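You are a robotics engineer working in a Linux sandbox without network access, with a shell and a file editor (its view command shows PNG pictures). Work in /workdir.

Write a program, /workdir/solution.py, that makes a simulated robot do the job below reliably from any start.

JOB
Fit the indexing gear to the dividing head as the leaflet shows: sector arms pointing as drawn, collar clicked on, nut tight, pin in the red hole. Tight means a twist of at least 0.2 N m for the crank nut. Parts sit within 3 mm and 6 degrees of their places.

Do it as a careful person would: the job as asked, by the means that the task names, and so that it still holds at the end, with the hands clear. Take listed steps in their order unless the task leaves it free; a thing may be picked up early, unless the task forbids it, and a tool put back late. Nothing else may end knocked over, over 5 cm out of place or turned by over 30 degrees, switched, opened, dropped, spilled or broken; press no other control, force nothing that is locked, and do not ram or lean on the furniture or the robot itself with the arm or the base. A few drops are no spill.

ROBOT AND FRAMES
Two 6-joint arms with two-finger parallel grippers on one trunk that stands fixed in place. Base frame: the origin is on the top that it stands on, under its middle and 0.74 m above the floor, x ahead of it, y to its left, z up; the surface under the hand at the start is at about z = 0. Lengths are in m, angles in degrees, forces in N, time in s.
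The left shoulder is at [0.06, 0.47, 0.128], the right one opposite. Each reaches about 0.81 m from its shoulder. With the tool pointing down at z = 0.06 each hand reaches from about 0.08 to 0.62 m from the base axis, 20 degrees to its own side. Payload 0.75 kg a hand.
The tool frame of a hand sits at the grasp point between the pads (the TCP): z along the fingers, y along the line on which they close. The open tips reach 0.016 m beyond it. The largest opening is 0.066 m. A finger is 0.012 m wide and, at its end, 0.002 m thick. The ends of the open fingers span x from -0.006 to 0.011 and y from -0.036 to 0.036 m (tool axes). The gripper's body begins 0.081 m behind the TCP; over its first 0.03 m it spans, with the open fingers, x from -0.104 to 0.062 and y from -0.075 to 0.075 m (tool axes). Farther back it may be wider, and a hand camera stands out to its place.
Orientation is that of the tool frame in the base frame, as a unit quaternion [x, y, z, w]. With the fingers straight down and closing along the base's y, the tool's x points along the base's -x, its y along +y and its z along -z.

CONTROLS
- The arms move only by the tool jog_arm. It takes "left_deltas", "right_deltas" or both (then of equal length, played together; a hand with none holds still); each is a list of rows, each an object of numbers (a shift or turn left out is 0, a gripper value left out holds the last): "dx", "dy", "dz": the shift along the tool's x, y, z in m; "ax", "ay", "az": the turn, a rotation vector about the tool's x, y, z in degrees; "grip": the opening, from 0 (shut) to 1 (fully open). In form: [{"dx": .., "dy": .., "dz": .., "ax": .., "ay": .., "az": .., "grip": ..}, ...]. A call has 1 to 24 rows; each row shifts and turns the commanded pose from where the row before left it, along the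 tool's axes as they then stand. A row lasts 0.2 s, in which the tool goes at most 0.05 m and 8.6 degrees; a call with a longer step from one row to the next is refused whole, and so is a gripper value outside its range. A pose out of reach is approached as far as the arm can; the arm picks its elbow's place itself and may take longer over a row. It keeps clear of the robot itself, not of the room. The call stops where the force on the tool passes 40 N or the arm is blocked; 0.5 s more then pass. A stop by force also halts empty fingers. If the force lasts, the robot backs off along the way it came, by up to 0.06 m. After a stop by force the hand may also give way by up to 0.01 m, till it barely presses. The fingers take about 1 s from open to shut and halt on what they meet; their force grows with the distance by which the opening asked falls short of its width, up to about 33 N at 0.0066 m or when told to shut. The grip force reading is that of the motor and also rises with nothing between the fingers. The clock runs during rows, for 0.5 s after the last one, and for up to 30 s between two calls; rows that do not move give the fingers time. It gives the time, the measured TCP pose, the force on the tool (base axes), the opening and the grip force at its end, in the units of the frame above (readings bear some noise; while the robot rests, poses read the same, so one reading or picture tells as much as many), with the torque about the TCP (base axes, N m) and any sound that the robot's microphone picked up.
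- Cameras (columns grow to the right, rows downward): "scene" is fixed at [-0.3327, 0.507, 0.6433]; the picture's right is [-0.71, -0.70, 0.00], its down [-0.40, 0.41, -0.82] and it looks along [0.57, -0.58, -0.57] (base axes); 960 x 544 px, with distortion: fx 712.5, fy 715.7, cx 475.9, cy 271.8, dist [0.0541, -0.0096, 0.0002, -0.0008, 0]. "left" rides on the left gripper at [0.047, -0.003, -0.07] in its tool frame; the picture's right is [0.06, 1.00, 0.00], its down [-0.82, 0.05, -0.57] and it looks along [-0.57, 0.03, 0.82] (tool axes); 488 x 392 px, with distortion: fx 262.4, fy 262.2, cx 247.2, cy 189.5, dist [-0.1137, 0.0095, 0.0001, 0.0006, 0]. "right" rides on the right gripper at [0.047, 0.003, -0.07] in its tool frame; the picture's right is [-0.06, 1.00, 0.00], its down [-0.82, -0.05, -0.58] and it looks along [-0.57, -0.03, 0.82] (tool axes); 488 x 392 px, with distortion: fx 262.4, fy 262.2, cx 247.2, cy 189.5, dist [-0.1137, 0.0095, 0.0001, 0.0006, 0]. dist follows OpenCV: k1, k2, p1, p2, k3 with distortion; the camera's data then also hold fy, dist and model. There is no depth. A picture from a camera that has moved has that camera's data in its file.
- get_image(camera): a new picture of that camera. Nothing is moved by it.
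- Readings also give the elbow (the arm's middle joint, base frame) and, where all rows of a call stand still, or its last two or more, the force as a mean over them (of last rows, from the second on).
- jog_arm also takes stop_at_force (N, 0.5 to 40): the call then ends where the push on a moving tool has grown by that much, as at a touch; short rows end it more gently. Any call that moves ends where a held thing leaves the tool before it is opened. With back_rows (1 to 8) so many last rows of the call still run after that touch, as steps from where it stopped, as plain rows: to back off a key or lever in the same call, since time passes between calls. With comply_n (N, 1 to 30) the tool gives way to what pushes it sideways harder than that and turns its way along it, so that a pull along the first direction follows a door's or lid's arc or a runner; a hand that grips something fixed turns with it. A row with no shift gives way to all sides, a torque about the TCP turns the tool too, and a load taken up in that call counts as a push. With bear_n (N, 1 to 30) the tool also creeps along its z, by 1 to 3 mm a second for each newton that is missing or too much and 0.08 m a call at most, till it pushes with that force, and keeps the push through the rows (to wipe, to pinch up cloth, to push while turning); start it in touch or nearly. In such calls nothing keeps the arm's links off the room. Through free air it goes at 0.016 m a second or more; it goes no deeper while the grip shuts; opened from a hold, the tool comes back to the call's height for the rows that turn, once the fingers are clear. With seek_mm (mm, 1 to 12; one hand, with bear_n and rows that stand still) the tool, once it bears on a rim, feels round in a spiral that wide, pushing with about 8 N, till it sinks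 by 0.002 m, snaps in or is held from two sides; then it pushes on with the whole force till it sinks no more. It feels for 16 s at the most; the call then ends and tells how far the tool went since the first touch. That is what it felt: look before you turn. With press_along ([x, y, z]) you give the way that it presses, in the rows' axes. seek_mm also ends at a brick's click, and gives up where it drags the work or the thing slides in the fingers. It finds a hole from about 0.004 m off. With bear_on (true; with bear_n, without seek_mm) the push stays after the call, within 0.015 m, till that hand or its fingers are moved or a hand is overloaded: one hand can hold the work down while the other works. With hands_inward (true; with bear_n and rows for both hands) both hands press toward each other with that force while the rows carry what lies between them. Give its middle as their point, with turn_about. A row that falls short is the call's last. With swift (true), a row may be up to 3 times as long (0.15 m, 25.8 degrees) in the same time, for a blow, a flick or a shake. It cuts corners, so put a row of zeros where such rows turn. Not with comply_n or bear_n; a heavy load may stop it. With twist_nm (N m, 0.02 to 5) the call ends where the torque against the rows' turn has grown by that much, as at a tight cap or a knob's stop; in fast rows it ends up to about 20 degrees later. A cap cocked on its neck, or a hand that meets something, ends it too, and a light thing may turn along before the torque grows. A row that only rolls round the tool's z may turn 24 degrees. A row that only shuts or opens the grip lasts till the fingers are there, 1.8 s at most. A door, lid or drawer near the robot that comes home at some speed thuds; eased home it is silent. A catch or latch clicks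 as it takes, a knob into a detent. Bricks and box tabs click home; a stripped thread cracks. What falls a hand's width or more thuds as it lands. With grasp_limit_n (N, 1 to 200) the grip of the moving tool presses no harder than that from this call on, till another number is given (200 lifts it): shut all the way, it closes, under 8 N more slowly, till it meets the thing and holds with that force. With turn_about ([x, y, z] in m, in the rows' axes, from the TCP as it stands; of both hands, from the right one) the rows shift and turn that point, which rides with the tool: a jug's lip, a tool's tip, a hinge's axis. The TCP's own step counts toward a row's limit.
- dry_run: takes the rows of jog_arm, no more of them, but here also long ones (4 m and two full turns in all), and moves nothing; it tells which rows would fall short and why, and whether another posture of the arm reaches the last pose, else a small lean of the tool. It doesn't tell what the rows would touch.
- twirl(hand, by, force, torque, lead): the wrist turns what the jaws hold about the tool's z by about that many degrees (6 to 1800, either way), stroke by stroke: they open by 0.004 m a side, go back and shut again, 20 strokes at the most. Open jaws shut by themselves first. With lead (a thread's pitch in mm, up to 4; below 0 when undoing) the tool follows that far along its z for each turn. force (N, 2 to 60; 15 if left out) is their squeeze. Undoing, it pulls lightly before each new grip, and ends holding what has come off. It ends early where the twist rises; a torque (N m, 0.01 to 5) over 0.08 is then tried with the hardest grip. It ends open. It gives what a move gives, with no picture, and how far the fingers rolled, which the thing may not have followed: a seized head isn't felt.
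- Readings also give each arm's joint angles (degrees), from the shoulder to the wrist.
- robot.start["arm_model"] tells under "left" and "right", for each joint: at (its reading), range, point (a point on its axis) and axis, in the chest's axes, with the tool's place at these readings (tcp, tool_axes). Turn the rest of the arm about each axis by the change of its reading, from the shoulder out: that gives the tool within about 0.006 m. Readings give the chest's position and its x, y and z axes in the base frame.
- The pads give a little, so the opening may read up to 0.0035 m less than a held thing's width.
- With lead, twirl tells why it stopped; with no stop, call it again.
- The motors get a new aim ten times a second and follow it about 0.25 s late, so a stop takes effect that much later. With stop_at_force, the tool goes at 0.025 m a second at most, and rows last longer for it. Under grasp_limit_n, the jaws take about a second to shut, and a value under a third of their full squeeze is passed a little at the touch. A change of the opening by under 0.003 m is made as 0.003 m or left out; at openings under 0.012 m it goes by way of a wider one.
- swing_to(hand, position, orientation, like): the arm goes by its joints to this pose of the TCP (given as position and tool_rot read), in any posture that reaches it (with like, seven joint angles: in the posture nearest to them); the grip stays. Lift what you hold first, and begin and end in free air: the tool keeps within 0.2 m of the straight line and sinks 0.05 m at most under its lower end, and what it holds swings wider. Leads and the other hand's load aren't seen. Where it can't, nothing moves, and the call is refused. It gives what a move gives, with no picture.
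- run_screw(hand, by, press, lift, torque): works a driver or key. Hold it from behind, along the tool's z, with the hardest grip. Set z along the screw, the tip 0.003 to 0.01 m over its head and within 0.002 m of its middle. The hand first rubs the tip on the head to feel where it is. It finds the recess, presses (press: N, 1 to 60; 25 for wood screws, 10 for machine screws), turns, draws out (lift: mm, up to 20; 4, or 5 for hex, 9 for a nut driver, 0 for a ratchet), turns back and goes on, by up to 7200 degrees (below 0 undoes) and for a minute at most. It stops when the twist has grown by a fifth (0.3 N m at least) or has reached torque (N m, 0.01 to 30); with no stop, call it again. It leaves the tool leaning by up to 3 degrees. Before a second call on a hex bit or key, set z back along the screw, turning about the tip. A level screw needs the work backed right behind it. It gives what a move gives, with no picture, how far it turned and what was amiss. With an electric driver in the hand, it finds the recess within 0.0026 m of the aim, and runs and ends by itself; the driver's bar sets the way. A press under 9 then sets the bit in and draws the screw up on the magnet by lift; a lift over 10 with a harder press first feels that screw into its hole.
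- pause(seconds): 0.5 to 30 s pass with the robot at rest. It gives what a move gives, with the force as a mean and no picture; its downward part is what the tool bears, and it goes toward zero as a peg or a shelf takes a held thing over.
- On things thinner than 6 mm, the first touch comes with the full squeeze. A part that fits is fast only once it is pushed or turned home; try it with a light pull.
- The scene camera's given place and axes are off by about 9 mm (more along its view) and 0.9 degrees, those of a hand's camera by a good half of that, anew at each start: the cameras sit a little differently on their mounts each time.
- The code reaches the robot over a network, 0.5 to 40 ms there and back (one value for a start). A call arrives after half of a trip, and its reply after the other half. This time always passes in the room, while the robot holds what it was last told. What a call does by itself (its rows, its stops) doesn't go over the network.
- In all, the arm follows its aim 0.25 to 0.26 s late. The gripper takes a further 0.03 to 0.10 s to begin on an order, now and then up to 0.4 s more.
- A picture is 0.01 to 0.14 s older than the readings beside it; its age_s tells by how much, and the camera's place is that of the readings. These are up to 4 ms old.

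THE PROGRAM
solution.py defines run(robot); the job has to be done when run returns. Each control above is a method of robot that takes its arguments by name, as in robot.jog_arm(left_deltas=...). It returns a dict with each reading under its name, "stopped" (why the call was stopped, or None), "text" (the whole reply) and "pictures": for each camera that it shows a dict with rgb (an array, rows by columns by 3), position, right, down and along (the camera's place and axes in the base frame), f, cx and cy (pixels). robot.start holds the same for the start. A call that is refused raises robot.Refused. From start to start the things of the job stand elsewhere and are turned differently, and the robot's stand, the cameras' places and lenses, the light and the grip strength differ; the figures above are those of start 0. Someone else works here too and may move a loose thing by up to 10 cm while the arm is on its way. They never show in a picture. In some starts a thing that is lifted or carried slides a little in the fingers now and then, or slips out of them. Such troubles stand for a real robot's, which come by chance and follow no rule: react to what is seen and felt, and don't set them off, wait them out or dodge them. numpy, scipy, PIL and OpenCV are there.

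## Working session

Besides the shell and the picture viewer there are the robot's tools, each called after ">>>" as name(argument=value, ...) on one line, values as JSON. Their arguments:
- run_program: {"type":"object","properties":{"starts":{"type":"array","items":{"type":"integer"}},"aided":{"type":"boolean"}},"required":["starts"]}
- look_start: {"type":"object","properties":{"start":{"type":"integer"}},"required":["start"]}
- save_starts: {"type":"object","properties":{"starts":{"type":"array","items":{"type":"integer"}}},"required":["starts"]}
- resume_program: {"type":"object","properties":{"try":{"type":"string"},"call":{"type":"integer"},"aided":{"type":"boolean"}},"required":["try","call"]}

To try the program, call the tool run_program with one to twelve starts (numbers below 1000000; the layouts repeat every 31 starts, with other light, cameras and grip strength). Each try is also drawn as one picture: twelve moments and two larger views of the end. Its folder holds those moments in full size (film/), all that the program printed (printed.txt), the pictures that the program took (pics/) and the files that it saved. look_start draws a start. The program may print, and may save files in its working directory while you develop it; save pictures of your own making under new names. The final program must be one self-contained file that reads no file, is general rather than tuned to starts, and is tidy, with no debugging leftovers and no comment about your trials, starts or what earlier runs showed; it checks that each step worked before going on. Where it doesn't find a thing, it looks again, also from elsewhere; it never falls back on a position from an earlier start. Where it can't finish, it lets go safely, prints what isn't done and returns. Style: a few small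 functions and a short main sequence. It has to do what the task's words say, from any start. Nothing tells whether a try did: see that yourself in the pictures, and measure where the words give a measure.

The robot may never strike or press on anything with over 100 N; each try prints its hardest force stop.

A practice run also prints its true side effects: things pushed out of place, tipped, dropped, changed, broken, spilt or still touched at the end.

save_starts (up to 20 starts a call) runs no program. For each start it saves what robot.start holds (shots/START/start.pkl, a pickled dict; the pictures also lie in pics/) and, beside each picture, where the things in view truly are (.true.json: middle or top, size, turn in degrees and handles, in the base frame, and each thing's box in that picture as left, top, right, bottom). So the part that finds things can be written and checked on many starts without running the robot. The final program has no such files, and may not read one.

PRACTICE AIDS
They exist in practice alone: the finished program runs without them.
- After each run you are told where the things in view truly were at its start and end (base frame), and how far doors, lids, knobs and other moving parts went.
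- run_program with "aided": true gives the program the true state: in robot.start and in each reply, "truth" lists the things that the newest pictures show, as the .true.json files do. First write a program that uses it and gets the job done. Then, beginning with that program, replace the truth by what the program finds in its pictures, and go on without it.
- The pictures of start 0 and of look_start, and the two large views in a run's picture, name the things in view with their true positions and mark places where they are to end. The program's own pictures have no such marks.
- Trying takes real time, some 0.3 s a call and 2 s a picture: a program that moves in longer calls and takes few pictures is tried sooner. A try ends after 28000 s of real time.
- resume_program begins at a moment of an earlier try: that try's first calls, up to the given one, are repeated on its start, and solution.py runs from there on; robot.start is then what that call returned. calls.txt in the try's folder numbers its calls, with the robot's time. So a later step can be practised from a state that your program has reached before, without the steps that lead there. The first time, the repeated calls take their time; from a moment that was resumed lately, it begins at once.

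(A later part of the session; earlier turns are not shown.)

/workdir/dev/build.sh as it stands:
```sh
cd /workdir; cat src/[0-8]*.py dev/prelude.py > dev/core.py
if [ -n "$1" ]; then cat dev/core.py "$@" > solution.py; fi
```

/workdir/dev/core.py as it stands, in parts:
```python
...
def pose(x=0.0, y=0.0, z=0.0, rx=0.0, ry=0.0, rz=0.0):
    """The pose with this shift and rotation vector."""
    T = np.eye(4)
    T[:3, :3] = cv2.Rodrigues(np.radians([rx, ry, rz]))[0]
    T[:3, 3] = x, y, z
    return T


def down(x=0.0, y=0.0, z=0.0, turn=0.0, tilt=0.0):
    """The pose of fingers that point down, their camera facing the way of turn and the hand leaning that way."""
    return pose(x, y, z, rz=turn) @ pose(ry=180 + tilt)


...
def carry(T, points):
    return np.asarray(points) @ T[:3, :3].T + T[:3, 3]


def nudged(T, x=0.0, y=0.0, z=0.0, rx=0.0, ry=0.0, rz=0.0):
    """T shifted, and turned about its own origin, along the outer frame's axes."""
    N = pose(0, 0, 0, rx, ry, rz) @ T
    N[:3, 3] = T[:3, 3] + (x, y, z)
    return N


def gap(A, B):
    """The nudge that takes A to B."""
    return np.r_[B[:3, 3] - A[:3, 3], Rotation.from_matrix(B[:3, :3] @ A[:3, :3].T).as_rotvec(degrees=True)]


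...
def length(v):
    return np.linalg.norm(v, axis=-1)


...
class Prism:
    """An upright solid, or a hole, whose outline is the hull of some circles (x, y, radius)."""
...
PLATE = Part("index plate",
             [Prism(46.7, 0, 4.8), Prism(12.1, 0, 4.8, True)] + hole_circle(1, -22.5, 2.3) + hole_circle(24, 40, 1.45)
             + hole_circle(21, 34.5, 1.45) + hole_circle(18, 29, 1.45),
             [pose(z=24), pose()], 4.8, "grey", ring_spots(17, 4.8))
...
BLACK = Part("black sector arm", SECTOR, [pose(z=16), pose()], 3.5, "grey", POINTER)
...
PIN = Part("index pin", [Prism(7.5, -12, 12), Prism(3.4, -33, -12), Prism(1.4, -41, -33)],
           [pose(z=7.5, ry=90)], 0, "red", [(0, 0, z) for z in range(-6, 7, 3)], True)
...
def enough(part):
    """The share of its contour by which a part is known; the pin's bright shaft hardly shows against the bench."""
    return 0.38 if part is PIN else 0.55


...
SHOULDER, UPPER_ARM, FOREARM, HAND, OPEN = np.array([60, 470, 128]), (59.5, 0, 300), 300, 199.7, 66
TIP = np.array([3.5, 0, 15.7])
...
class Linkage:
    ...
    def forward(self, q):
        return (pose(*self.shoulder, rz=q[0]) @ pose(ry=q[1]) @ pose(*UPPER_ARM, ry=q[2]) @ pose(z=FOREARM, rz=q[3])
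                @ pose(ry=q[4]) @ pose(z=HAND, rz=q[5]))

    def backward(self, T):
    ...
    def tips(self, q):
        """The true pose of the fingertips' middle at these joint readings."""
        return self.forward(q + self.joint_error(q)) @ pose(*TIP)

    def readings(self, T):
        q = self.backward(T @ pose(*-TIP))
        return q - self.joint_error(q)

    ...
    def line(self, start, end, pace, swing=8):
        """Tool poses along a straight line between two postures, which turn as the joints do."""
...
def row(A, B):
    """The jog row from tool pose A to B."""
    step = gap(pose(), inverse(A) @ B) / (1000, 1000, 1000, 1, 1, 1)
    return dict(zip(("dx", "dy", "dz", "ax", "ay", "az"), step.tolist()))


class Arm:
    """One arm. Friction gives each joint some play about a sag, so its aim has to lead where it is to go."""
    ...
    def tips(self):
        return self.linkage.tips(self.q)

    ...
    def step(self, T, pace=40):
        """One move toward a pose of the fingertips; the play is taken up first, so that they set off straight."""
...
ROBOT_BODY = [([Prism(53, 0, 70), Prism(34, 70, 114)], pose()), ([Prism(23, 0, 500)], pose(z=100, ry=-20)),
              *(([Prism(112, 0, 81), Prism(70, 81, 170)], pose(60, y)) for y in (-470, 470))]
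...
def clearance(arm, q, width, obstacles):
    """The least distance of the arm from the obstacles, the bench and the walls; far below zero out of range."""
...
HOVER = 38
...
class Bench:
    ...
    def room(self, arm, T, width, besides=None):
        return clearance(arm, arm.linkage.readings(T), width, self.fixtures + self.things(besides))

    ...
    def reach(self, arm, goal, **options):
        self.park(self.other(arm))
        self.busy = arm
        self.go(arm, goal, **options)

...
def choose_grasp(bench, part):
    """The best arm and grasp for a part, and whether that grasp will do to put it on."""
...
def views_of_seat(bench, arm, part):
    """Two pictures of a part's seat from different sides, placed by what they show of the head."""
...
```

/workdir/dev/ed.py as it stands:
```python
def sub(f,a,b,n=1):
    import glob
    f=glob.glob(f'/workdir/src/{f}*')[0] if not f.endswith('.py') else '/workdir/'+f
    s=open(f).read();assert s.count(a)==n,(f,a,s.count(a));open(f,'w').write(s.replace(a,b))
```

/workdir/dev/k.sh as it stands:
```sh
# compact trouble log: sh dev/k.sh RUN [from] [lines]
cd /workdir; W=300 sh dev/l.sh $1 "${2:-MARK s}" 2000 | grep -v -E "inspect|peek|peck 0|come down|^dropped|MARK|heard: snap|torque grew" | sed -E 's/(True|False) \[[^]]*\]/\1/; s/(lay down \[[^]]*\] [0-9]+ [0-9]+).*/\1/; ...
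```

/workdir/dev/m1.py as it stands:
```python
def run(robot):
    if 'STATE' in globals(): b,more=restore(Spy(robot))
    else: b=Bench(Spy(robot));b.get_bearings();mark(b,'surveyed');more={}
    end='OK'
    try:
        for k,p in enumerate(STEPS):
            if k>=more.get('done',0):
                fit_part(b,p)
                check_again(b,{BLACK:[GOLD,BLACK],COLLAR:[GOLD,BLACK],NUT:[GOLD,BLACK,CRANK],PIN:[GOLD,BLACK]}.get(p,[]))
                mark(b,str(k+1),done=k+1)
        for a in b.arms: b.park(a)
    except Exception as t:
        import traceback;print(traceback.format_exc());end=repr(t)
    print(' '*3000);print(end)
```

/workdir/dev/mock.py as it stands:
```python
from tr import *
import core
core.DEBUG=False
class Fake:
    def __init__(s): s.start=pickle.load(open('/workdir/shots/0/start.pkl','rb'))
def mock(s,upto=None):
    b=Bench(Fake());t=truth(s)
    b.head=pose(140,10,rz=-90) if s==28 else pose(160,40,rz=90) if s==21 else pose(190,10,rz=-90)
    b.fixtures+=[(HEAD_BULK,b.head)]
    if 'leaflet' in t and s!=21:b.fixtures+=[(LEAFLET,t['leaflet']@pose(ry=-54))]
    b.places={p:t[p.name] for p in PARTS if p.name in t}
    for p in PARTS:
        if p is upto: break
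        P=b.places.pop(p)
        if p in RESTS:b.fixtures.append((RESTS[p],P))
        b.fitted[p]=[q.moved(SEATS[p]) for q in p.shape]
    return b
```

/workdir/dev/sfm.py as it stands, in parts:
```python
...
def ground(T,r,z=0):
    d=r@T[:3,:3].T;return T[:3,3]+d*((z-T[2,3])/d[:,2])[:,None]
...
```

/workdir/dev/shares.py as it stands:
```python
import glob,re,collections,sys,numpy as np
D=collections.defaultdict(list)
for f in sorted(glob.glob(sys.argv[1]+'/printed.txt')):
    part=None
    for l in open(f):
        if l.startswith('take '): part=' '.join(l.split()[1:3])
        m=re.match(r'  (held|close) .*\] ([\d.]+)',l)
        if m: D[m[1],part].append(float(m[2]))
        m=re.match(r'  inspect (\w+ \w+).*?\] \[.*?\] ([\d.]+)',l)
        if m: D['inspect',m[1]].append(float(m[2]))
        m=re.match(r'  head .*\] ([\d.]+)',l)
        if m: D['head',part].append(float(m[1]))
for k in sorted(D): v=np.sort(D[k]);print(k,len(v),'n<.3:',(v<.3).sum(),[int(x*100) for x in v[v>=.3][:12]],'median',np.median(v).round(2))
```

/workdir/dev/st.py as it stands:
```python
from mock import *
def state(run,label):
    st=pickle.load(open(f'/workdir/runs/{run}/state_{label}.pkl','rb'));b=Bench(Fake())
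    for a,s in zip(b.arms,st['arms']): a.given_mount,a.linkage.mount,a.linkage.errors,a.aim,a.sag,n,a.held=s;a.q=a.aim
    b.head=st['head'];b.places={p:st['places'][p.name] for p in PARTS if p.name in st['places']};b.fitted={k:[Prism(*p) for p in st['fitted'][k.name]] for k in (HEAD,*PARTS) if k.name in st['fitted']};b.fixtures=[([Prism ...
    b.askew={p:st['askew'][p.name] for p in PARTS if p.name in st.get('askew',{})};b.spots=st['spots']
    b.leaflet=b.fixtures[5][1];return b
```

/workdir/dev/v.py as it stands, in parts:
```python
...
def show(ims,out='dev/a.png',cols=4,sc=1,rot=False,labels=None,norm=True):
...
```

```bash
cd /workdir && python3 dev/shares.py 'runs/04[36]_*' | grep pin; cat > /tmp/e.py <<'E'
from ed import sub
sub('55','(150, 62, 170, 160','(150, 62, 150, 160')
sub('35','''    """The share of its contour by which a part is known; the pin's bright shaft hardly shows against the bench."""
    return 0.38 if part is PIN else 0.55
''','''    """The share of its contour by which a part is known; bright on bright and black on black hardly show."""
    return {PIN: 0.36, BLACK: 0.43}.get(part, 0.53)
''')
sub('75','if share > 0.55 and has_hue','if share > max(enough(part), 0.47) and has_hue')
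sub('60','''        def has_room(T, margin):
            near_ends = min(room - 3 + length(gap(end, T)[:2]) / 8 for end, room in ends)
            return self.room(arm, T, arm.width) > min(margin, near_ends)

        def is_clear(route, margin):
            q = [arm.linkage.readings(T) for T in route]
            way = np.vstack([arm.linkage.line(a, b, 15) for a, b in zip(q, q[1:])])
            return all(has_room(arm.linkage.tips(arm.linkage.backward(T)), margin) for T in way)
''','''        def along(*route):
            q = [arm.linkage.readings(T) for T in route]
            return (arm.linkage.tips(arm.linkage.backward(T)) for a, b in zip(q, q[1:])
                    for T in arm.linkage.line(a, b, 15))

        def has_room(T, margin):
            near_ends = min(room - 3 + length(gap(end, T)[:2]) * max(margin, 12) / 100 for end, room in ends)
            return self.room(arm, T, arm.width) > min(margin, near_ends)
''')
sub('60','''        route = next((route for margin in (13, 3) for route in routes if is_clear(route, margin)), None)
''','''        route = next((route for margin in (24, 13, 3) for route in routes
                      if all(has_room(T, margin) for T in along(*route))), None)
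''')
sub('60','''                arm.step(T, 20 if arm.part else 40)
''','''                room = min(self.room(arm, between, arm.width) for between in along(arm.tips, T))
                arm.step(T, np.clip(room, 12, 20 if arm.part else 40))
''')
sub('60','''"""Moves up, across and down, as low as keeps the arm clear, and if need be by way of open ground."""''','''"""Moves up, across and down, if need be by way of open ground; the less room there is, the slower."""''')
E
./py /tmp/e.py; sh dev/build.sh; (./py dev/plan.py $(seq 0 15) > /tmp/p1.txt 2>&1 & ./py dev/plan.py $(seq 16 30) > /tmp/p2.txt 2>&1; wait); cat /tmp/p1.txt /tmp/p2.txt | grep -v '\[\]'; cat > /tmp/t.py <<'E'
from st import *
import time
b=state('046_start49','6')
def tele(a,T,pace=0):
    q=a.linkage.readings(T);w=[a.linkage.backward(X) for X in a.linkage.line(a.q,q,8)]
    c=[clearance(a,x,66,[b.fixtures[5]]) for x in w];k=int(np.argmin(c))
    print(a.side,np.round(T[:3,3]),'min room',round(c[k],1),'at',np.round(a.linkage.tips(w[k])[:3,3]),np.round(q),round(pace))
    a.q=a.aim=q
Arm.step=tele;Arm.grip=lambda s,w:0;Arm.look=lambda s:0
a,g,p=choose_grasp(b,PIN);t=time.time();b.reach(a,nudged(b.places[PIN]@g,z=HOVER));print(time.time()-t)
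t=time.time();views_of_seat(b,a,PLATE);views_of_seat(b,a,PLATE);print(time.time()-t)
E
./py /tmp/t.py
```

```text
('close', 'index pin') 88 n<.3: 1 [44, 47, 49, 50, 54, 55, 56, 56, 56, 56, 56, 56] median 0.68
('head', 'index pin') 118 n<.3: 0 [67, 71, 74, 77, 77, 77, 77, 77, 77, 78, 78, 79] median 0.85
('held', 'index pin') 32 n<.3: 0 [50, 52, 55, 60, 60, 62, 64, 65, 65, 66, 66, 67] median 0.69
('inspect', 'index pin') 19 n<.3: 0 [56, 60, 61, 63, 63, 63, 64, 64, 66, 67, 67, 69] median 0.67
0 13 ['index pin makeshift 5 lean 9']
1 11 ['index crank makeshift 24 lean 9', 'index pin makeshift 12 lean 0']
2 12 ['index pin makeshift 16 lean 0']
3 10 ['index pin makeshift 44 lean 0']
4 12 ['index pin makeshift 24 lean 0']
5 11 ['crank nut makeshift 20 lean 10']
7 9 ['index crank makeshift 14 lean 9', 'index pin makeshift 42 lean 0']
10 11 ['index pin makeshift 38 lean 0']
11 11 ['index pin makeshift 11 lean 0']
12 21 ['crank nut makeshift 18 lean 13', 'index pin makeshift 17 lean 0']
14 12 ['index crank makeshift 28 lean 10', 'index pin makeshift 13 lean 0']
15 12 ['index pin makeshift 66 lean 0']
16 12 ['index crank makeshift 0 lean 41']
18 13 ['index pin makeshift -4 lean 13']
20 12 ['index pin makeshift 17 lean 0']
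21 10 ['index pin makeshift 52 lean 0']
23 10 ['index pin makeshift 13 lean 9']
27 15 ['index pin makeshift 37 lean 0']
28 12 ['crank nut makeshift 20 lean 13', 'index pin makeshift 13 lean 9']
30 11 ['spring collar makeshift 15 lean 20', 'crank nut makeshift 19 lean 13']
left [300. 420. 170.] min room 29.9 at [272. 310. 158.] [-12. -20. 119.   1.  83. -11.] 23
right [ 250. -160.   50.] min room 26.7 at [ 250. -160.   50.] [ 64.   6. 116. -10.  53. -29.] 27
right [274. -54.  50.] min room 11.6 at [274. -54.  50.] [ 67.  24.  90. -10.  62. -27.] 12
right [274. -54.  41.] min room 6.2 at [274. -54.  41.] [ 67.  25.  91. -10.  61. -27.] 12
0.3220534324645996
right [274. -54.  44.] min room 6.2 at [274. -54.  41.] [ 67.  24.  90. -10.  61. -27.] 4
right [274. -54.  51.] min room 8.0 at [274. -54.  44.] [ 67.  24.  90. -10.  62. -27.] 4
right [274. -54. 116.] min room 12.1 at [274. -54.  51.] [ 67.  20.  83.  -9.  73. -28.] 10
right [274. -54. 135.] min room 50.4 at [274. -54. 116.] [ 67.  19.  80.  -9.  77. -29.] 35
right [196.  10. 135.] min room 61.6 at [274. -54. 135.] [75. 31. 61. -2. 89.  4.] 32
right [196.  10. 116.] min room 109.2 at [196.  10. 135.] [75. 31. 65. -2. 85.  4.] 18
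right [196.  10. 116.] min room 107.3 at [196.  10. 116.] [  75.   30.   67.   -2.   85. -130.] 17
right [196.  10. 116.] min room 107.2 at [196.  10. 116.] [  75.   30.   67.   -2.   85. -130.] 4
right [196.  10. 116.] min room 107.2 at [196.  10. 116.] [75. 31. 65. -2. 85.  4.] 17
right [196.  10. 116.] min room 107.3 at [196.  10. 116.] [  75.   30.   67.   -2.   85. -130.] 17
1.2578282356262207
```

```bash
cd /workdir && cat > /tmp/m.py <<'E'
def run(robot):
    a=Arm(robot,'left');a.step(down(260,270,150,-45))
    A=a.linkage.forward(a.aim);out=[]
    for z in (5,50,120):
      for side in (0,25):
        for tilt in (-30,-15,0,15,30):
          if side and tilt not in (-15,15): continue
          for roll in (0,90):
            def T(r): return pose(60,470,0,rz=-45)@pose(r,0,z)@pose(rx=side)@pose(ry=180+tilt)@pose(rz=roll)
            lo,hi=20,400
            for _ in range(7):
                m=(lo+hi)/2;B=T(400)@pose(*-TIP);C=T(m)@pose(*-TIP)
                t=robot.dry_run(left_deltas=[row(A,B),row(B,C)])['text']
                if 'row 2' in t: lo=m;why=t
                else: hi=m
            q=a.linkage.readings(T(hi));w=carry(a.linkage.forward(q),(0,0,-HAND))-a.linkage.shoulder
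            out.append(f"z{z} s{side} t{tilt} r{roll}: reach {hi:.0f} q {np.round(q[1:5])} wrist {length(w[:2]):.0f},{w[2]:.0f} room {clearance(a,np.clip(q,-1e3,1e3),40,ROBOT_BODY):.0f} {'body' if 'body' in why else why[-70:]}")
    print('\n'.join(out));print(' '*3000)
JOINT_RANGE=JOINT_RANGE*0+[[-200],[200]]
E
sh dev/build.sh /tmp/m.py
```

```text
(no output)
```

>>> run_program(starts=[0], aided=true)

```text
start 0: the program ran to its end; ended at 6 s after 295 calls; force stops 0; side effects: none; picture: runs/047_start0/film.png
truly, at the start (base frame, m): index plate middle [0.275, 0.201, 0.027], turned -17.0 degrees; gold sector arm middle [0.323, -0.137, 0.022], turned -106.0 degrees; black sector arm middle [0.301, -0.214, 0.022], turned -106.0 degrees; index crank middle [0.345, 0.005, 0.004], turned 87.0 degrees; index pin middle [0.107, -0.005, 0.008], turned -148.0 degrees; spring collar middle [0.175, 0.25, 0.004], turned 20.0 degrees; crank nut middle [0.08, 0.123, 0.007], turned -113.0 degrees; arm rest middle [0.313, -0.172, 0.008], turned -106.0 degrees; disc rest middle [0.275, 0.201, 0.012], turned -52.0 degrees; leaflet middle [0.522, 0.043, 0.133], turned -88.0 degrees; pin block middle [0.11, -0.3, 0.015], turned -90.0 degrees
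truly, at the end (base frame, m): index plate middle [0.275, 0.201, 0.027], turned -17.0 degrees; gold sector arm middle [0.323, -0.137, 0.022], turned -106.0 degrees; black sector arm middle [0.301, -0.214, 0.022], turned -106.0 degrees; index crank middle [0.345, 0.005, 0.004], turned 87.0 degrees; index pin middle [0.107, -0.005, 0.008], turned -148.0 degrees; spring collar middle [0.175, 0.25, 0.004], turned 20.0 degrees; crank nut middle [0.08, 0.123, 0.007], turned -113.0 degrees; disc rest middle [0.275, 0.201, 0.012], turned -52.0 degrees; arm rest middle [0.313, -0.172, 0.008], turned -106.0 degrees; leaflet middle [0.522, 0.043, 0.133], turned -88.0 degrees; pin block middle [0.11, -0.3, 0.015], turned -90.0 degrees
```

```bash
cd /workdir && grep reach runs/047_start0/printed.txt | sed -E 's/ +/ /g; s/\. / /g' | cut -c1-110
```

```text
z5 s0 t-30 r0: reach 213 q [-28 167 0 11.] wrist 108,65 room -10 body
z5 s0 t-30 r90: reach 234 q [-22 164 6 8.] wrist 126,64 room -5 body
z5 s0 t-15 r0: reach 189 q [-26 160 0 31.] wrist 137,86 room -8 body
z5 s0 t-15 r90: reach 210 q [-21 157 1 29.] wrist 154,85 room -1 body
z5 s0 t0 r0: reach 130 q [-28 160 0 48.] wrist 133,92 room -2 body
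z5 s0 t0 r90: reach 171 q [-19 154 0 45.] wrist 171,92 room 3 body
z5 s0 t15 r0: reach 115 q [-17 154 -0 58.] wrist 174,84 room 2 body
z5 s0 t15 r90: reach 154 q [-10 147 -0 58.] wrist 209,85 room 5 body
z5 s0 t30 r0: reach 106 q [ -4 148 -0 66.] wrist 217,62 room -6 body
z5 s0 t30 r90: reach 139 q [ 0 142 -0 68.] wrist 246,64 room 5 body
z5 s25 t-15 r0: reach 183 q [-16 158 42 47.] wrist 158,66 room -9 body
z5 s25 t-15 r90: reach 204 q [-12 156 43 45.] wrist 174,64 room -4 body
z5 s25 t15 r0: reach 121 q [ -7 151 17 63.] wrist 200,65 room -0 body
z5 s25 t15 r90: reach 151 q [ -3 146 18 63.] wrist 226,64 room 5 body
z50 s0 t-30 r0: reach 160 q [-60 168 0 43.] wrist 55,110 room -24 body
z50 s0 t-30 r90: reach 198 q [-46 164 2 31.] wrist 90,109 room -13 body
z50 s0 t-15 r0: reach 130 q [-54 162 0 57.] wrist 77,131 room -25 body
z50 s0 t-15 r90: reach 174 q [-40 157 1 48.] wrist 119,130 room -6 body
z50 s0 t0 r0: reach 121 q [-40 156 0 64.] wrist 124,137 room -11 body
z50 s0 t0 r90: reach 160 q [-30 151 0 60.] wrist 160,137 room -2 body
z50 s0 t15 r0: reach 115 q [-25 149 -0 71.] wrist 174,129 room 2 body
z50 s0 t15 r90: reach 148 q [-19 144 -0 70.] wrist 203,130 room 4 body
z50 s0 t30 r0: reach 115 q [-11 143 -0 78.] wrist 226,107 room 2 body
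z50 s0 t30 r90: reach 142 q [ -7 138 -0 79.] wrist 249,109 room 8 body
z50 s25 t-15 r0: reach 127 q [-38 161 29 69.] wrist 116,111 room -23 body
z50 s25 t-15 r90: reach 171 q [-28 156 34 60.] wrist 147,109 room -7 body
z50 s25 t15 r0: reach 118 q [-17 147 15 75.] wrist 198,110 room 3 body
z50 s25 t15 r90: reach 145 q [-12 143 16 74.] wrist 220,109 room -1 body
z120 s0 t-30 r0: reach 85 q [-76 156 0 130.] wrist 19,180 room -17 body
z120 s0 t-30 r90: reach 115 q [-80 157 13 76.] wrist 8,179 room -61 body
z120 s0 t-15 r0: reach 53 q [-80 152 -0 93.] wrist 0,201 room -34 body
z120 s0 t-15 r90: reach 85 q [-72 152 2 85.] wrist 30,200 room -39 body
z120 s0 t0 r0: reach 50 q [-65 150 0 95.] wrist 53,207 room -27 body
z120 s0 t0 r90: reach 76 q [-58 148 0 90.] wrist 76,207 room -32 body
z120 s0 t15 r0: reach 50 q [-49 147 -0 97.] wrist 109,199 room -19 body
z120 s0 t15 r90: reach 62 q [-47 146 -0 96.] wrist 117,200 room -35 body
z120 s0 t30 r0: reach 47 q [-35 145 -0 100.] wrist 157,177 room -21 body
z120 s0 t30 r90: reach 56 q [-34 144 -1 100.] wrist 163,179 room -35 body
z120 s25 t-15 r0: reach 85 q [-53 152 23 98.] wrist 94,181 room -37 body
z120 s25 t-15 r90: reach 112 q [-49 151 26 91.] wrist 107,179 room -38 body
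z120 s25 t15 r0: reach 68 q [-36 145 11 98.] wrist 154,180 room -20 body
z120 s25 t15 r90: reach 79 q [-34 144 11 97.] wrist 163,179 room -21 body
```

```bash
cd /workdir && cat > /tmp/e.py <<'E'
from ed import sub
sub('55','(150, 62, 150, 160','(150, 62, 170, 160')
sub('55','[Prism(112, 0, 81), Prism(70, 81, 170)]','[Prism(114, 0, 84), Prism(80, 84, 170)]')
E
./py /tmp/e.py; sh dev/build.sh dev/m1.py; (./py dev/plan.py $(seq 0 15) > /tmp/p1.txt 2>&1 & ./py dev/plan.py $(seq 16 30) > /tmp/p2.txt 2>&1; wait); cat /tmp/p1.txt /tmp/p2.txt | grep -v '\[\]' | sed 's/index //g; s/makeshift //g' | tr '\n' ';'
```

```text
0 11 ['pin 5 lean 9'];1 10 ['crank 12 lean 0', 'pin 12 lean 0'];2 10 ['pin 16 lean 0'];4 12 ['pin 24 lean 0'];7 9 ['crank 14 lean 9', 'pin 42 lean 0'];11 12 ['pin 11 lean 0'];12 20 ['crank nut 15 lean 9', 'pin 14 lean 0'];14 14 ['pin 13 lean 0'];15 13 ['pin 66 lean 0'];16 11 ['crank 0 lean 41'];18 11 ['pin -4 lean 13'];20 11 ['pin 17 lean 0'];23 9 ['pin 13 lean 9'];27 15 ['pin 37 lean 0'];28 15 ['crank nut 13 lean 9', 'pin 13 lean 9'];30 12 ['spring collar 15 lean 20', 'crank nut 14 lean 9'];
```

>>> run_program(starts=[80,61,39,40,44,46,50,52,54], aided=true)

```text
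start 80: the program ran to its end; ended at 1158 s after 596 calls; force stops 0; side effects: none; picture: runs/048_start80/film.png
truly, at the start (base frame, m): index plate middle [0.189, 0.238, 0.027], turned -58.0 degrees; gold sector arm middle [0.275, -0.211, 0.022], turned -110.0 degrees; black sector arm middle [0.248, -0.286, 0.022], turned -110.0 degrees; index crank middle [0.168, -0.162, 0.004], turned -125.0 degrees; index pin middle [0.271, -0.04, 0.008], turned 179.0 degrees; spring collar middle [0.006, -0.159, 0.004], turned 27.0 degrees; crank nut middle [0.058, 0.232, 0.007], turned -56.0 degrees; leaflet middle [0.383, 0.106, 0.133], turned -93.0 degrees; disc rest middle [0.189, 0.238, 0.012], turned -93.0 degrees; arm rest middle [0.263, -0.245, 0.008], turned -110.0 degrees; pin block middle [0.11, -0.3, 0.015], turned -90.0 degrees
truly, at the end (base frame, m): index plate middle [0.19, 0.01, 0.059], turned -90.0 degrees; gold sector arm middle [0.18, 0.0, 0.067], turned -134.0 degrees; black sector arm middle [0.18, 0.019, 0.071], turned 136.0 degrees; index crank middle [0.19, -0.008, 0.082], turned -91.0 degrees; index pin middle [0.19, -0.03, 0.083], turned 45.0 degrees; spring collar middle [0.19, 0.01, 0.074], turned 1.0 degrees; crank nut middle [0.19, 0.01, 0.093], turned -42.0 degrees; arm rest middle [0.263, -0.244, 0.008], turned -110.0 degrees; disc rest middle [0.189, 0.238, 0.012], turned -93.0 degrees; pin block middle [0.11, -0.3, 0.015], turned -90.0 degrees; leaflet middle [0.387, 0.106, 0.133], turned -92.0 degrees
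                                                                                                                                                                                                                                                                                                                                                                                                                                                                                                                                                                                                                                                                                                                                                                                                                                                                                                                                                                                                                                                                                                                                                                                                                                                                                                                                                                                                                                                                                                                                                                                                                                                                                                                                                                                                                                                                                                                                                                                                                                                                                                                                                                                                                                                                                                                                                                                                                                                                                                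                                                                                                
OK

start 61: the program ran to its end; ended at 1479 s after 762 calls; force stops 0; side effects: none; picture: runs/048_start61/film.png
truly, at the start (base frame, m): index plate middle [0.236, 0.212, 0.027], turned -41.0 degrees; gold sector arm middle [0.324, -0.227, 0.022], turned -72.0 degrees; black sector arm middle [0.348, -0.303, 0.022], turned -72.0 degrees; index crank middle [0.22, -0.326, 0.004], turned 88.0 degrees; index pin middle [0.317, -0.023, 0.008], turned 81.0 degrees; spring collar middle [0.004, 0.083, 0.004], turned -63.0 degrees; crank nut middle [0.167, 0.347, 0.007], turned 54.0 degrees; leaflet middle [0.506, 0.004, 0.133], turned -87.0 degrees; disc rest middle [0.236, 0.212, 0.012], turned -76.0 degrees; arm rest middle [0.335, -0.262, 0.008], turned -72.0 degrees; pin block middle [0.11, -0.3, 0.015], turned -90.0 degrees
truly, at the end (base frame, m): index plate middle [0.19, 0.01, 0.059], turned -90.0 degrees; gold sector arm middle [0.18, 0.0, 0.067], turned -136.0 degrees; black sector arm middle [0.18, 0.02, 0.071], turned 134.0 degrees; index crank middle [0.19, -0.008, 0.082], turned -91.0 degrees; index pin middle [0.19, -0.03, 0.083], turned -105.0 degrees; spring collar middle [0.19, 0.01, 0.074], turned -151.0 degrees; crank nut middle [0.19, 0.01, 0.093], turned -22.0 degrees; arm rest middle [0.336, -0.259, 0.008], turned -72.0 degrees; disc rest middle [0.236, 0.212, 0.012], turned -76.0 degrees; pin block middle [0.11, -0.3, 0.015], turned -90.0 degrees
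                                                                                                                                                                                                                                                                                                                                                                                                                                                                                                                                                                                                                                                                                                                                                                                                                                                                                                                                                                                                                                                                                                                                                                                                                                                                                                                                                                                                                                                                                                                                                                                                                                                                                                                                                                                                                                                                                                                                                                                                                                                                                                                                                                                                                                                                                                                                                                                                                                                                                                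                                                                                                
OK

start 39: the program ran to its end; ended at 1304 s after 667 calls; force stops 0; side effects: none; picture: runs/048_start39/film.png
truly, at the start (base frame, m): index plate middle [0.235, 0.274, 0.027], turned -75.0 degrees; gold sector arm middle [0.256, -0.215, 0.022], turned -123.0 degrees; black sector arm middle [0.213, -0.283, 0.022], turned -123.0 degrees; index crank middle [0.225, 0.144, 0.004], turned -42.0 degrees; index pin middle [0.028, -0.201, 0.008], turned -125.0 degrees; spring collar middle [0.292, -0.031, 0.004], turned -92.0 degrees; crank nut middle [0.036, 0.21, 0.007], turned 127.0 degrees; leaflet middle [0.499, 0.084, 0.133], turned -94.0 degrees; disc rest middle [0.235, 0.274, 0.012], turned -110.0 degrees; arm rest middle [0.237, -0.246, 0.008], turned -123.0 degrees; pin block middle [0.11, -0.3, 0.015], turned -90.0 degrees
truly, at the end (base frame, m): index plate middle [0.19, 0.01, 0.059], turned -91.0 degrees; gold sector arm middle [0.18, 0.001, 0.067], turned -137.0 degrees; black sector arm middle [0.18, 0.02, 0.071], turned 134.0 degrees; index crank middle [0.189, -0.008, 0.082], turned -92.0 degrees; index pin middle [0.189, -0.03, 0.083], turned 107.0 degrees; spring collar middle [0.19, 0.01, 0.074], turned -122.0 degrees; crank nut middle [0.19, 0.01, 0.093], turned 147.0 degrees; disc rest middle [0.235, 0.274, 0.012], turned -110.0 degrees; arm rest middle [0.242, -0.244, 0.008], turned -122.0 degrees; pin block middle [0.11, -0.3, 0.015], turned -90.0 degrees; leaflet middle [0.499, 0.084, 0.133], turned -94.0 degrees
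                                                                                                                                                                                                                                                                                                                                                                                                                                                                                                                                                                                                                                                                                                                                                                                                                                                                                                                                                                                                                                                                                                                                                                                                                                                                                                                                                                                                                                                                                                                                                                                                                                                                                                                                                                                                                                                                                                                                                                                                                                                                                                                                                                                                                                                                                                                                                                                                                                                                                                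                                                                                                
OK

start 40: the program ran to its end; ended at 1586 s after 805 calls; force stops 0; side effects: none; picture: runs/048_start40/film.png
truly, at the start (base frame, m): index plate middle [0.212, 0.176, 0.027], turned -24.0 degrees; gold sector arm middle [0.322, -0.207, 0.022], turned -115.0 degrees; black sector arm middle [0.288, -0.28, 0.022], turned -115.0 degrees; index crank middle [0.118, -0.178, 0.004], turned 20.0 degrees; index pin middle [0.083, -0.106, 0.008], turned 101.0 degrees; spring collar middle [0.118, 0.187, 0.004], turned 87.0 degrees; crank nut middle [0.057, 0.09, 0.007], turned 48.0 degrees; leaflet middle [0.406, 0.098, 0.133], turned -90.0 degrees; arm rest middle [0.306, -0.24, 0.008], turned -115.0 degrees; disc rest middle [0.212, 0.176, 0.012], turned -59.0 degrees; pin block middle [0.11, -0.3, 0.015], turned -90.0 degrees
truly, at the end (base frame, m): index plate middle [0.19, 0.01, 0.059], turned -90.0 degrees; gold sector arm middle [0.18, 0.0, 0.067], turned -137.0 degrees; black sector arm middle [0.18, 0.019, 0.071], turned 135.0 degrees; index crank middle [0.19, -0.008, 0.082], turned -90.0 degrees; index pin middle [0.19, -0.03, 0.083], turned 113.0 degrees; spring collar middle [0.19, 0.01, 0.074], turned 78.0 degrees; crank nut middle [0.19, 0.01, 0.093], turned -139.0 degrees; arm rest middle [0.305, -0.24, 0.008], turned -114.0 degrees; pin block middle [0.11, -0.3, 0.015], turned -90.0 degrees; disc rest middle [0.212, 0.175, 0.012], turned -59.0 degrees; leaflet middle [0.423, 0.103, 0.133], turned -87.0 degrees
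                                                                                                                                                                                                                                                                                                                                                                                                                                                                                                                                                                                                                                                                                                                                                                                                                                                                                                                                                                                                                                                                                                                                                                                                                                                                                                                                                                                                                                                                                                                                                                                                                                                                                                                                                                                                                                                                                                                                                                                                                                                                                                                                                                                                                                                                                                                                                                                                                                                                                                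                                                                                                
OK

start 44: the program ran to its end; ended at 1149 s after 578 calls; force stops 0; side effects: none; picture: runs/048_start44/film.png
truly, at the start (base frame, m): index plate middle [0.293, 0.197, 0.027], turned -50.0 degrees; gold sector arm middle [0.345, -0.172, 0.022], turned -88.0 degrees; black sector arm middle [0.348, -0.252, 0.022], turned -88.0 degrees; index crank middle [0.29, 0.095, 0.004], turned 160.0 degrees; index pin middle [0.037, -0.121, 0.008], turned 107.0 degrees; spring collar middle [0.098, -0.054, 0.004], turned -89.0 degrees; crank nut middle [0.179, 0.164, 0.007], turned -133.0 degrees; leaflet middle [0.491, -0.027, 0.133], turned -89.0 degrees; arm rest middle [0.346, -0.209, 0.008], turned -88.0 degrees; disc rest middle [0.293, 0.197, 0.012], turned -85.0 degrees; pin block middle [0.11, -0.3, 0.015], turned -90.0 degrees
truly, at the end (base frame, m): index plate middle [0.19, 0.01, 0.059], turned -91.0 degrees; gold sector arm middle [0.181, 0.0, 0.067], turned -134.0 degrees; black sector arm middle [0.18, 0.02, 0.071], turned 135.0 degrees; index crank middle [0.19, -0.008, 0.082], turned -92.0 degrees; index pin middle [0.189, -0.03, 0.083], turned -104.0 degrees; spring collar middle [0.19, 0.01, 0.074], turned 3.0 degrees; crank nut middle [0.19, 0.01, 0.093], turned -135.0 degrees; arm rest middle [0.348, -0.207, 0.008], turned -87.0 degrees; disc rest middle [0.293, 0.196, 0.012], turned -86.0 degrees; pin block middle [0.11, -0.3, 0.015], turned -90.0 degrees; leaflet middle [0.491, -0.027, 0.133], turned -89.0 degrees
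                                                                                                                                                                                                                                                                                                                                                                                                                                                                                                                                                                                                                                                                                                                                                                                                                                                                                                                                                                                                                                                                                                                                                                                                                                                                                                                                                                                                                                                                                                                                                                                                                                                                                                                                                                                                                                                                                                                                                                                                                                                                                                                                                                                                                                                                                                                                                                                                                                                                                                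                                                                                                
OK

start 46: the program ran to its end; ended at 1226 s after 621 calls; force stops 0; side effects: none; picture: runs/048_start46/film.png
truly, at the start (base frame, m): index plate middle [0.313, 0.132, 0.027], turned -68.0 degrees; gold sector arm middle [0.187, -0.139, 0.022], turned -126.0 degrees; black sector arm middle [0.14, -0.204, 0.022], turned -126.0 degrees; index crank middle [0.37, -0.043, 0.004], turned -23.0 degrees; index pin middle [0.322, -0.163, 0.008], turned 147.0 degrees; spring collar middle [0.12, 0.141, 0.004], turned 61.0 degrees; crank nut middle [-0.001, 0.249, 0.007], turned -93.0 degrees; disc rest middle [0.313, 0.132, 0.012], turned -103.0 degrees; leaflet middle [0.524, 0.049, 0.133], turned -88.0 degrees; arm rest middle [0.165, -0.168, 0.008], turned -126.0 degrees; pin block middle [0.11, -0.3, 0.015], turned -90.0 degrees
truly, at the end (base frame, m): index plate middle [0.19, 0.01, 0.059], turned -89.0 degrees; gold sector arm middle [0.181, 0.0, 0.067], turned -134.0 degrees; black sector arm middle [0.181, 0.02, 0.071], turned 135.0 degrees; index crank middle [0.19, -0.008, 0.082], turned -91.0 degrees; index pin middle [0.19, -0.03, 0.083], turned -106.0 degrees; spring collar middle [0.19, 0.01, 0.074], turned 47.0 degrees; crank nut middle [0.19, 0.01, 0.093], turned -11.0 degrees; pin block middle [0.11, -0.3, 0.015], turned -90.0 degrees; disc rest middle [0.313, 0.132, 0.012], turned -103.0 degrees; arm rest middle [0.169, -0.166, 0.008], turned -127.0 degrees; leaflet middle [0.524, 0.049, 0.133], turned -88.0 degrees
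                                                                                                                                                                                                                                                                                                                                                                                                                                                                                                                                                                                                                                                                                                                                                                                                                                                                                                                                                                                                                                                                                                                                                                                                                                                                                                                                                                                                                                                                                                                                                                                                                                                                                                                                                                                                                                                                                                                                                                                                                                                                                                                                                                                                                                                                                                                                                                                                                                                                                                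                                                                                                
OK

start 50: the program ran to its end; ended at 1167 s after 589 calls; force stops 0; side effects: none; picture: runs/048_start50/film.png
truly, at the start (base frame, m): index plate middle [0.228, 0.205, 0.027], turned -38.0 degrees; gold sector arm middle [0.274, -0.187, 0.022], turned -56.0 degrees; black sector arm middle [0.319, -0.253, 0.022], turned -56.0 degrees; index crank middle [0.056, 0.148, 0.004], turned 114.0 degrees; index pin middle [0.04, -0.15, 0.008], turned -43.0 degrees; spring collar middle [0.338, 0.083, 0.004], turned 115.0 degrees; crank nut middle [0.058, 0.273, 0.007], turned 131.0 degrees; leaflet middle [0.503, -0.062, 0.133], turned -89.0 degrees; disc rest middle [0.228, 0.205, 0.012], turned -73.0 degrees; arm rest middle [0.295, -0.217, 0.008], turned -56.0 degrees; pin block middle [0.11, -0.3, 0.015], turned -90.0 degrees
truly, at the end (base frame, m): index plate middle [0.19, 0.01, 0.059], turned -90.0 degrees; gold sector arm middle [0.18, 0.001, 0.067], turned -135.0 degrees; black sector arm middle [0.18, 0.02, 0.071], turned 136.0 degrees; index crank middle [0.19, -0.008, 0.082], turned -91.0 degrees; index pin middle [0.19, -0.03, 0.083], turned -107.0 degrees; spring collar middle [0.19, 0.01, 0.074], turned 86.0 degrees; crank nut middle [0.19, 0.01, 0.093], turned 142.0 degrees; arm rest middle [0.293, -0.217, 0.008], turned -57.0 degrees; pin block middle [0.11, -0.3, 0.015], turned -90.0 degrees; disc rest middle [0.228, 0.205, 0.012], turned -73.0 degrees; leaflet middle [0.503, -0.062, 0.133], turned -89.0 degrees
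                                                                                                                                                                                                                                                                                                                                                                                                                                                                                                                                                                                                                                                                                                                                                                                                                                                                                                                                                                                                                                                                                                                                                                                                                                                                                                                                                                                                                                                                                                                                                                                                                                                                                                                                                                                                                                                                                                                                                                                                                                                                                                                                                                                                                                                                                                                                                                                                                                                                                                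                                                                                                
OK

start 52: the program ran to its end; ended at 1184 s after 593 calls; force stops 0; side effects: none; picture: runs/048_start52/film.png
truly, at the start (base frame, m): index plate middle [0.191, -0.183, 0.027], turned 163.0 degrees; gold sector arm middle [0.04, 0.205, 0.022], turned 86.0 degrees; black sector arm middle [0.046, 0.285, 0.022], turned 86.0 degrees; index crank middle [0.121, 0.168, 0.004], turned 133.0 degrees; index pin middle [0.315, 0.323, 0.008], turned -97.0 degrees; spring collar middle [0.288, 0.124, 0.004], turned -119.0 degrees; crank nut middle [0.309, 0.035, 0.007], turned 30.0 degrees; pin block middle [0.24, 0.35, 0.015], turned 90.0 degrees; arm rest middle [0.043, 0.241, 0.008], turned 86.0 degrees; disc rest middle [0.191, -0.183, 0.012], turned 128.0 degrees
truly, at the end (base frame, m): index plate middle [0.16, 0.04, 0.059], turned 90.0 degrees; gold sector arm middle [0.17, 0.05, 0.067], turned 45.0 degrees; black sector arm middle [0.169, 0.031, 0.071], turned -44.0 degrees; index crank middle [0.16, 0.058, 0.082], turned 90.0 degrees; index pin middle [0.16, 0.08, 0.083], turned -88.0 degrees; spring collar middle [0.16, 0.04, 0.074], turned -147.0 degrees; crank nut middle [0.16, 0.04, 0.093], turned -3.0 degrees; pin block middle [0.24, 0.35, 0.015], turned 90.0 degrees; disc rest middle [0.191, -0.183, 0.012], turned 128.0 degrees; arm rest middle [0.04, 0.244, 0.008], turned 87.0 degrees
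                                                                                                                                                                                                                                                                                                                                                                                                                                                                                                                                                                                                                                                                                                                                                                                                                                                                                                                                                                                                                                                                                                                                                                                                                                                                                                                                                                                                                                                                                                                                                                                                                                                                                                                                                                                                                                                                                                                                                                                                                                                                                                                                                                                                                                                                                                                                                                                                                                                                                                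                                                                                                
OK

start 54: the program ran to its end; ended at 1296 s after 646 calls; force stops 1, the hardest at 44 N; side effects: none; picture: runs/048_start54/film.png
truly, at the start (base frame, m): index plate middle [0.131, 0.16, 0.027], turned -90.0 degrees; gold sector arm middle [0.183, -0.236, 0.022], turned -92.0 degrees; black sector arm middle [0.18, -0.316, 0.022], turned -92.0 degrees; index crank middle [0.3, -0.168, 0.004], turned -37.0 degrees; index pin middle [0.269, -0.054, 0.008], turned 161.0 degrees; spring collar middle [0.285, 0.121, 0.004], turned 156.0 degrees; crank nut middle [0.283, 0.178, 0.007], turned 127.0 degrees; leaflet middle [0.466, -0.034, 0.133], turned -87.0 degrees; arm rest middle [0.182, -0.272, 0.008], turned -92.0 degrees; disc rest middle [0.131, 0.16, 0.012], turned -125.0 degrees; pin block middle [0.11, -0.3, 0.015], turned -90.0 degrees
truly, at the end (base frame, m): index plate middle [0.19, 0.01, 0.059], turned -90.0 degrees; gold sector arm middle [0.18, 0.001, 0.067], turned -136.0 degrees; black sector arm middle [0.18, 0.02, 0.071], turned 134.0 degrees; index crank middle [0.19, -0.008, 0.082], turned -91.0 degrees; index pin middle [0.189, -0.03, 0.083], turned -73.0 degrees; spring collar middle [0.19, 0.01, 0.074], turned 128.0 degrees; crank nut middle [0.19, 0.01, 0.093], turned 109.0 degrees; arm rest middle [0.184, -0.27, 0.008], turned -92.0 degrees; pin block middle [0.11, -0.3, 0.015], turned -90.0 degrees; disc rest middle [0.131, 0.16, 0.012], turned -125.0 degrees; leaflet middle [0.466, -0.034, 0.133], turned -87.0 degrees
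                                                                                                                                                                                                                                                                                                                                                                                                                                                                                                                                                                                                                                                                                                                                                                                                                                                                                                                                                                                                                                                                                                                                                                                                                                                                                                                                                                                                                                                                                                                                                                                                                                                                                                                                                                                                                                                                                                                                                                                                                                                                                                                                                                                                                                                                                                                                                                                                                                                                                                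                                                                                                
OK
```

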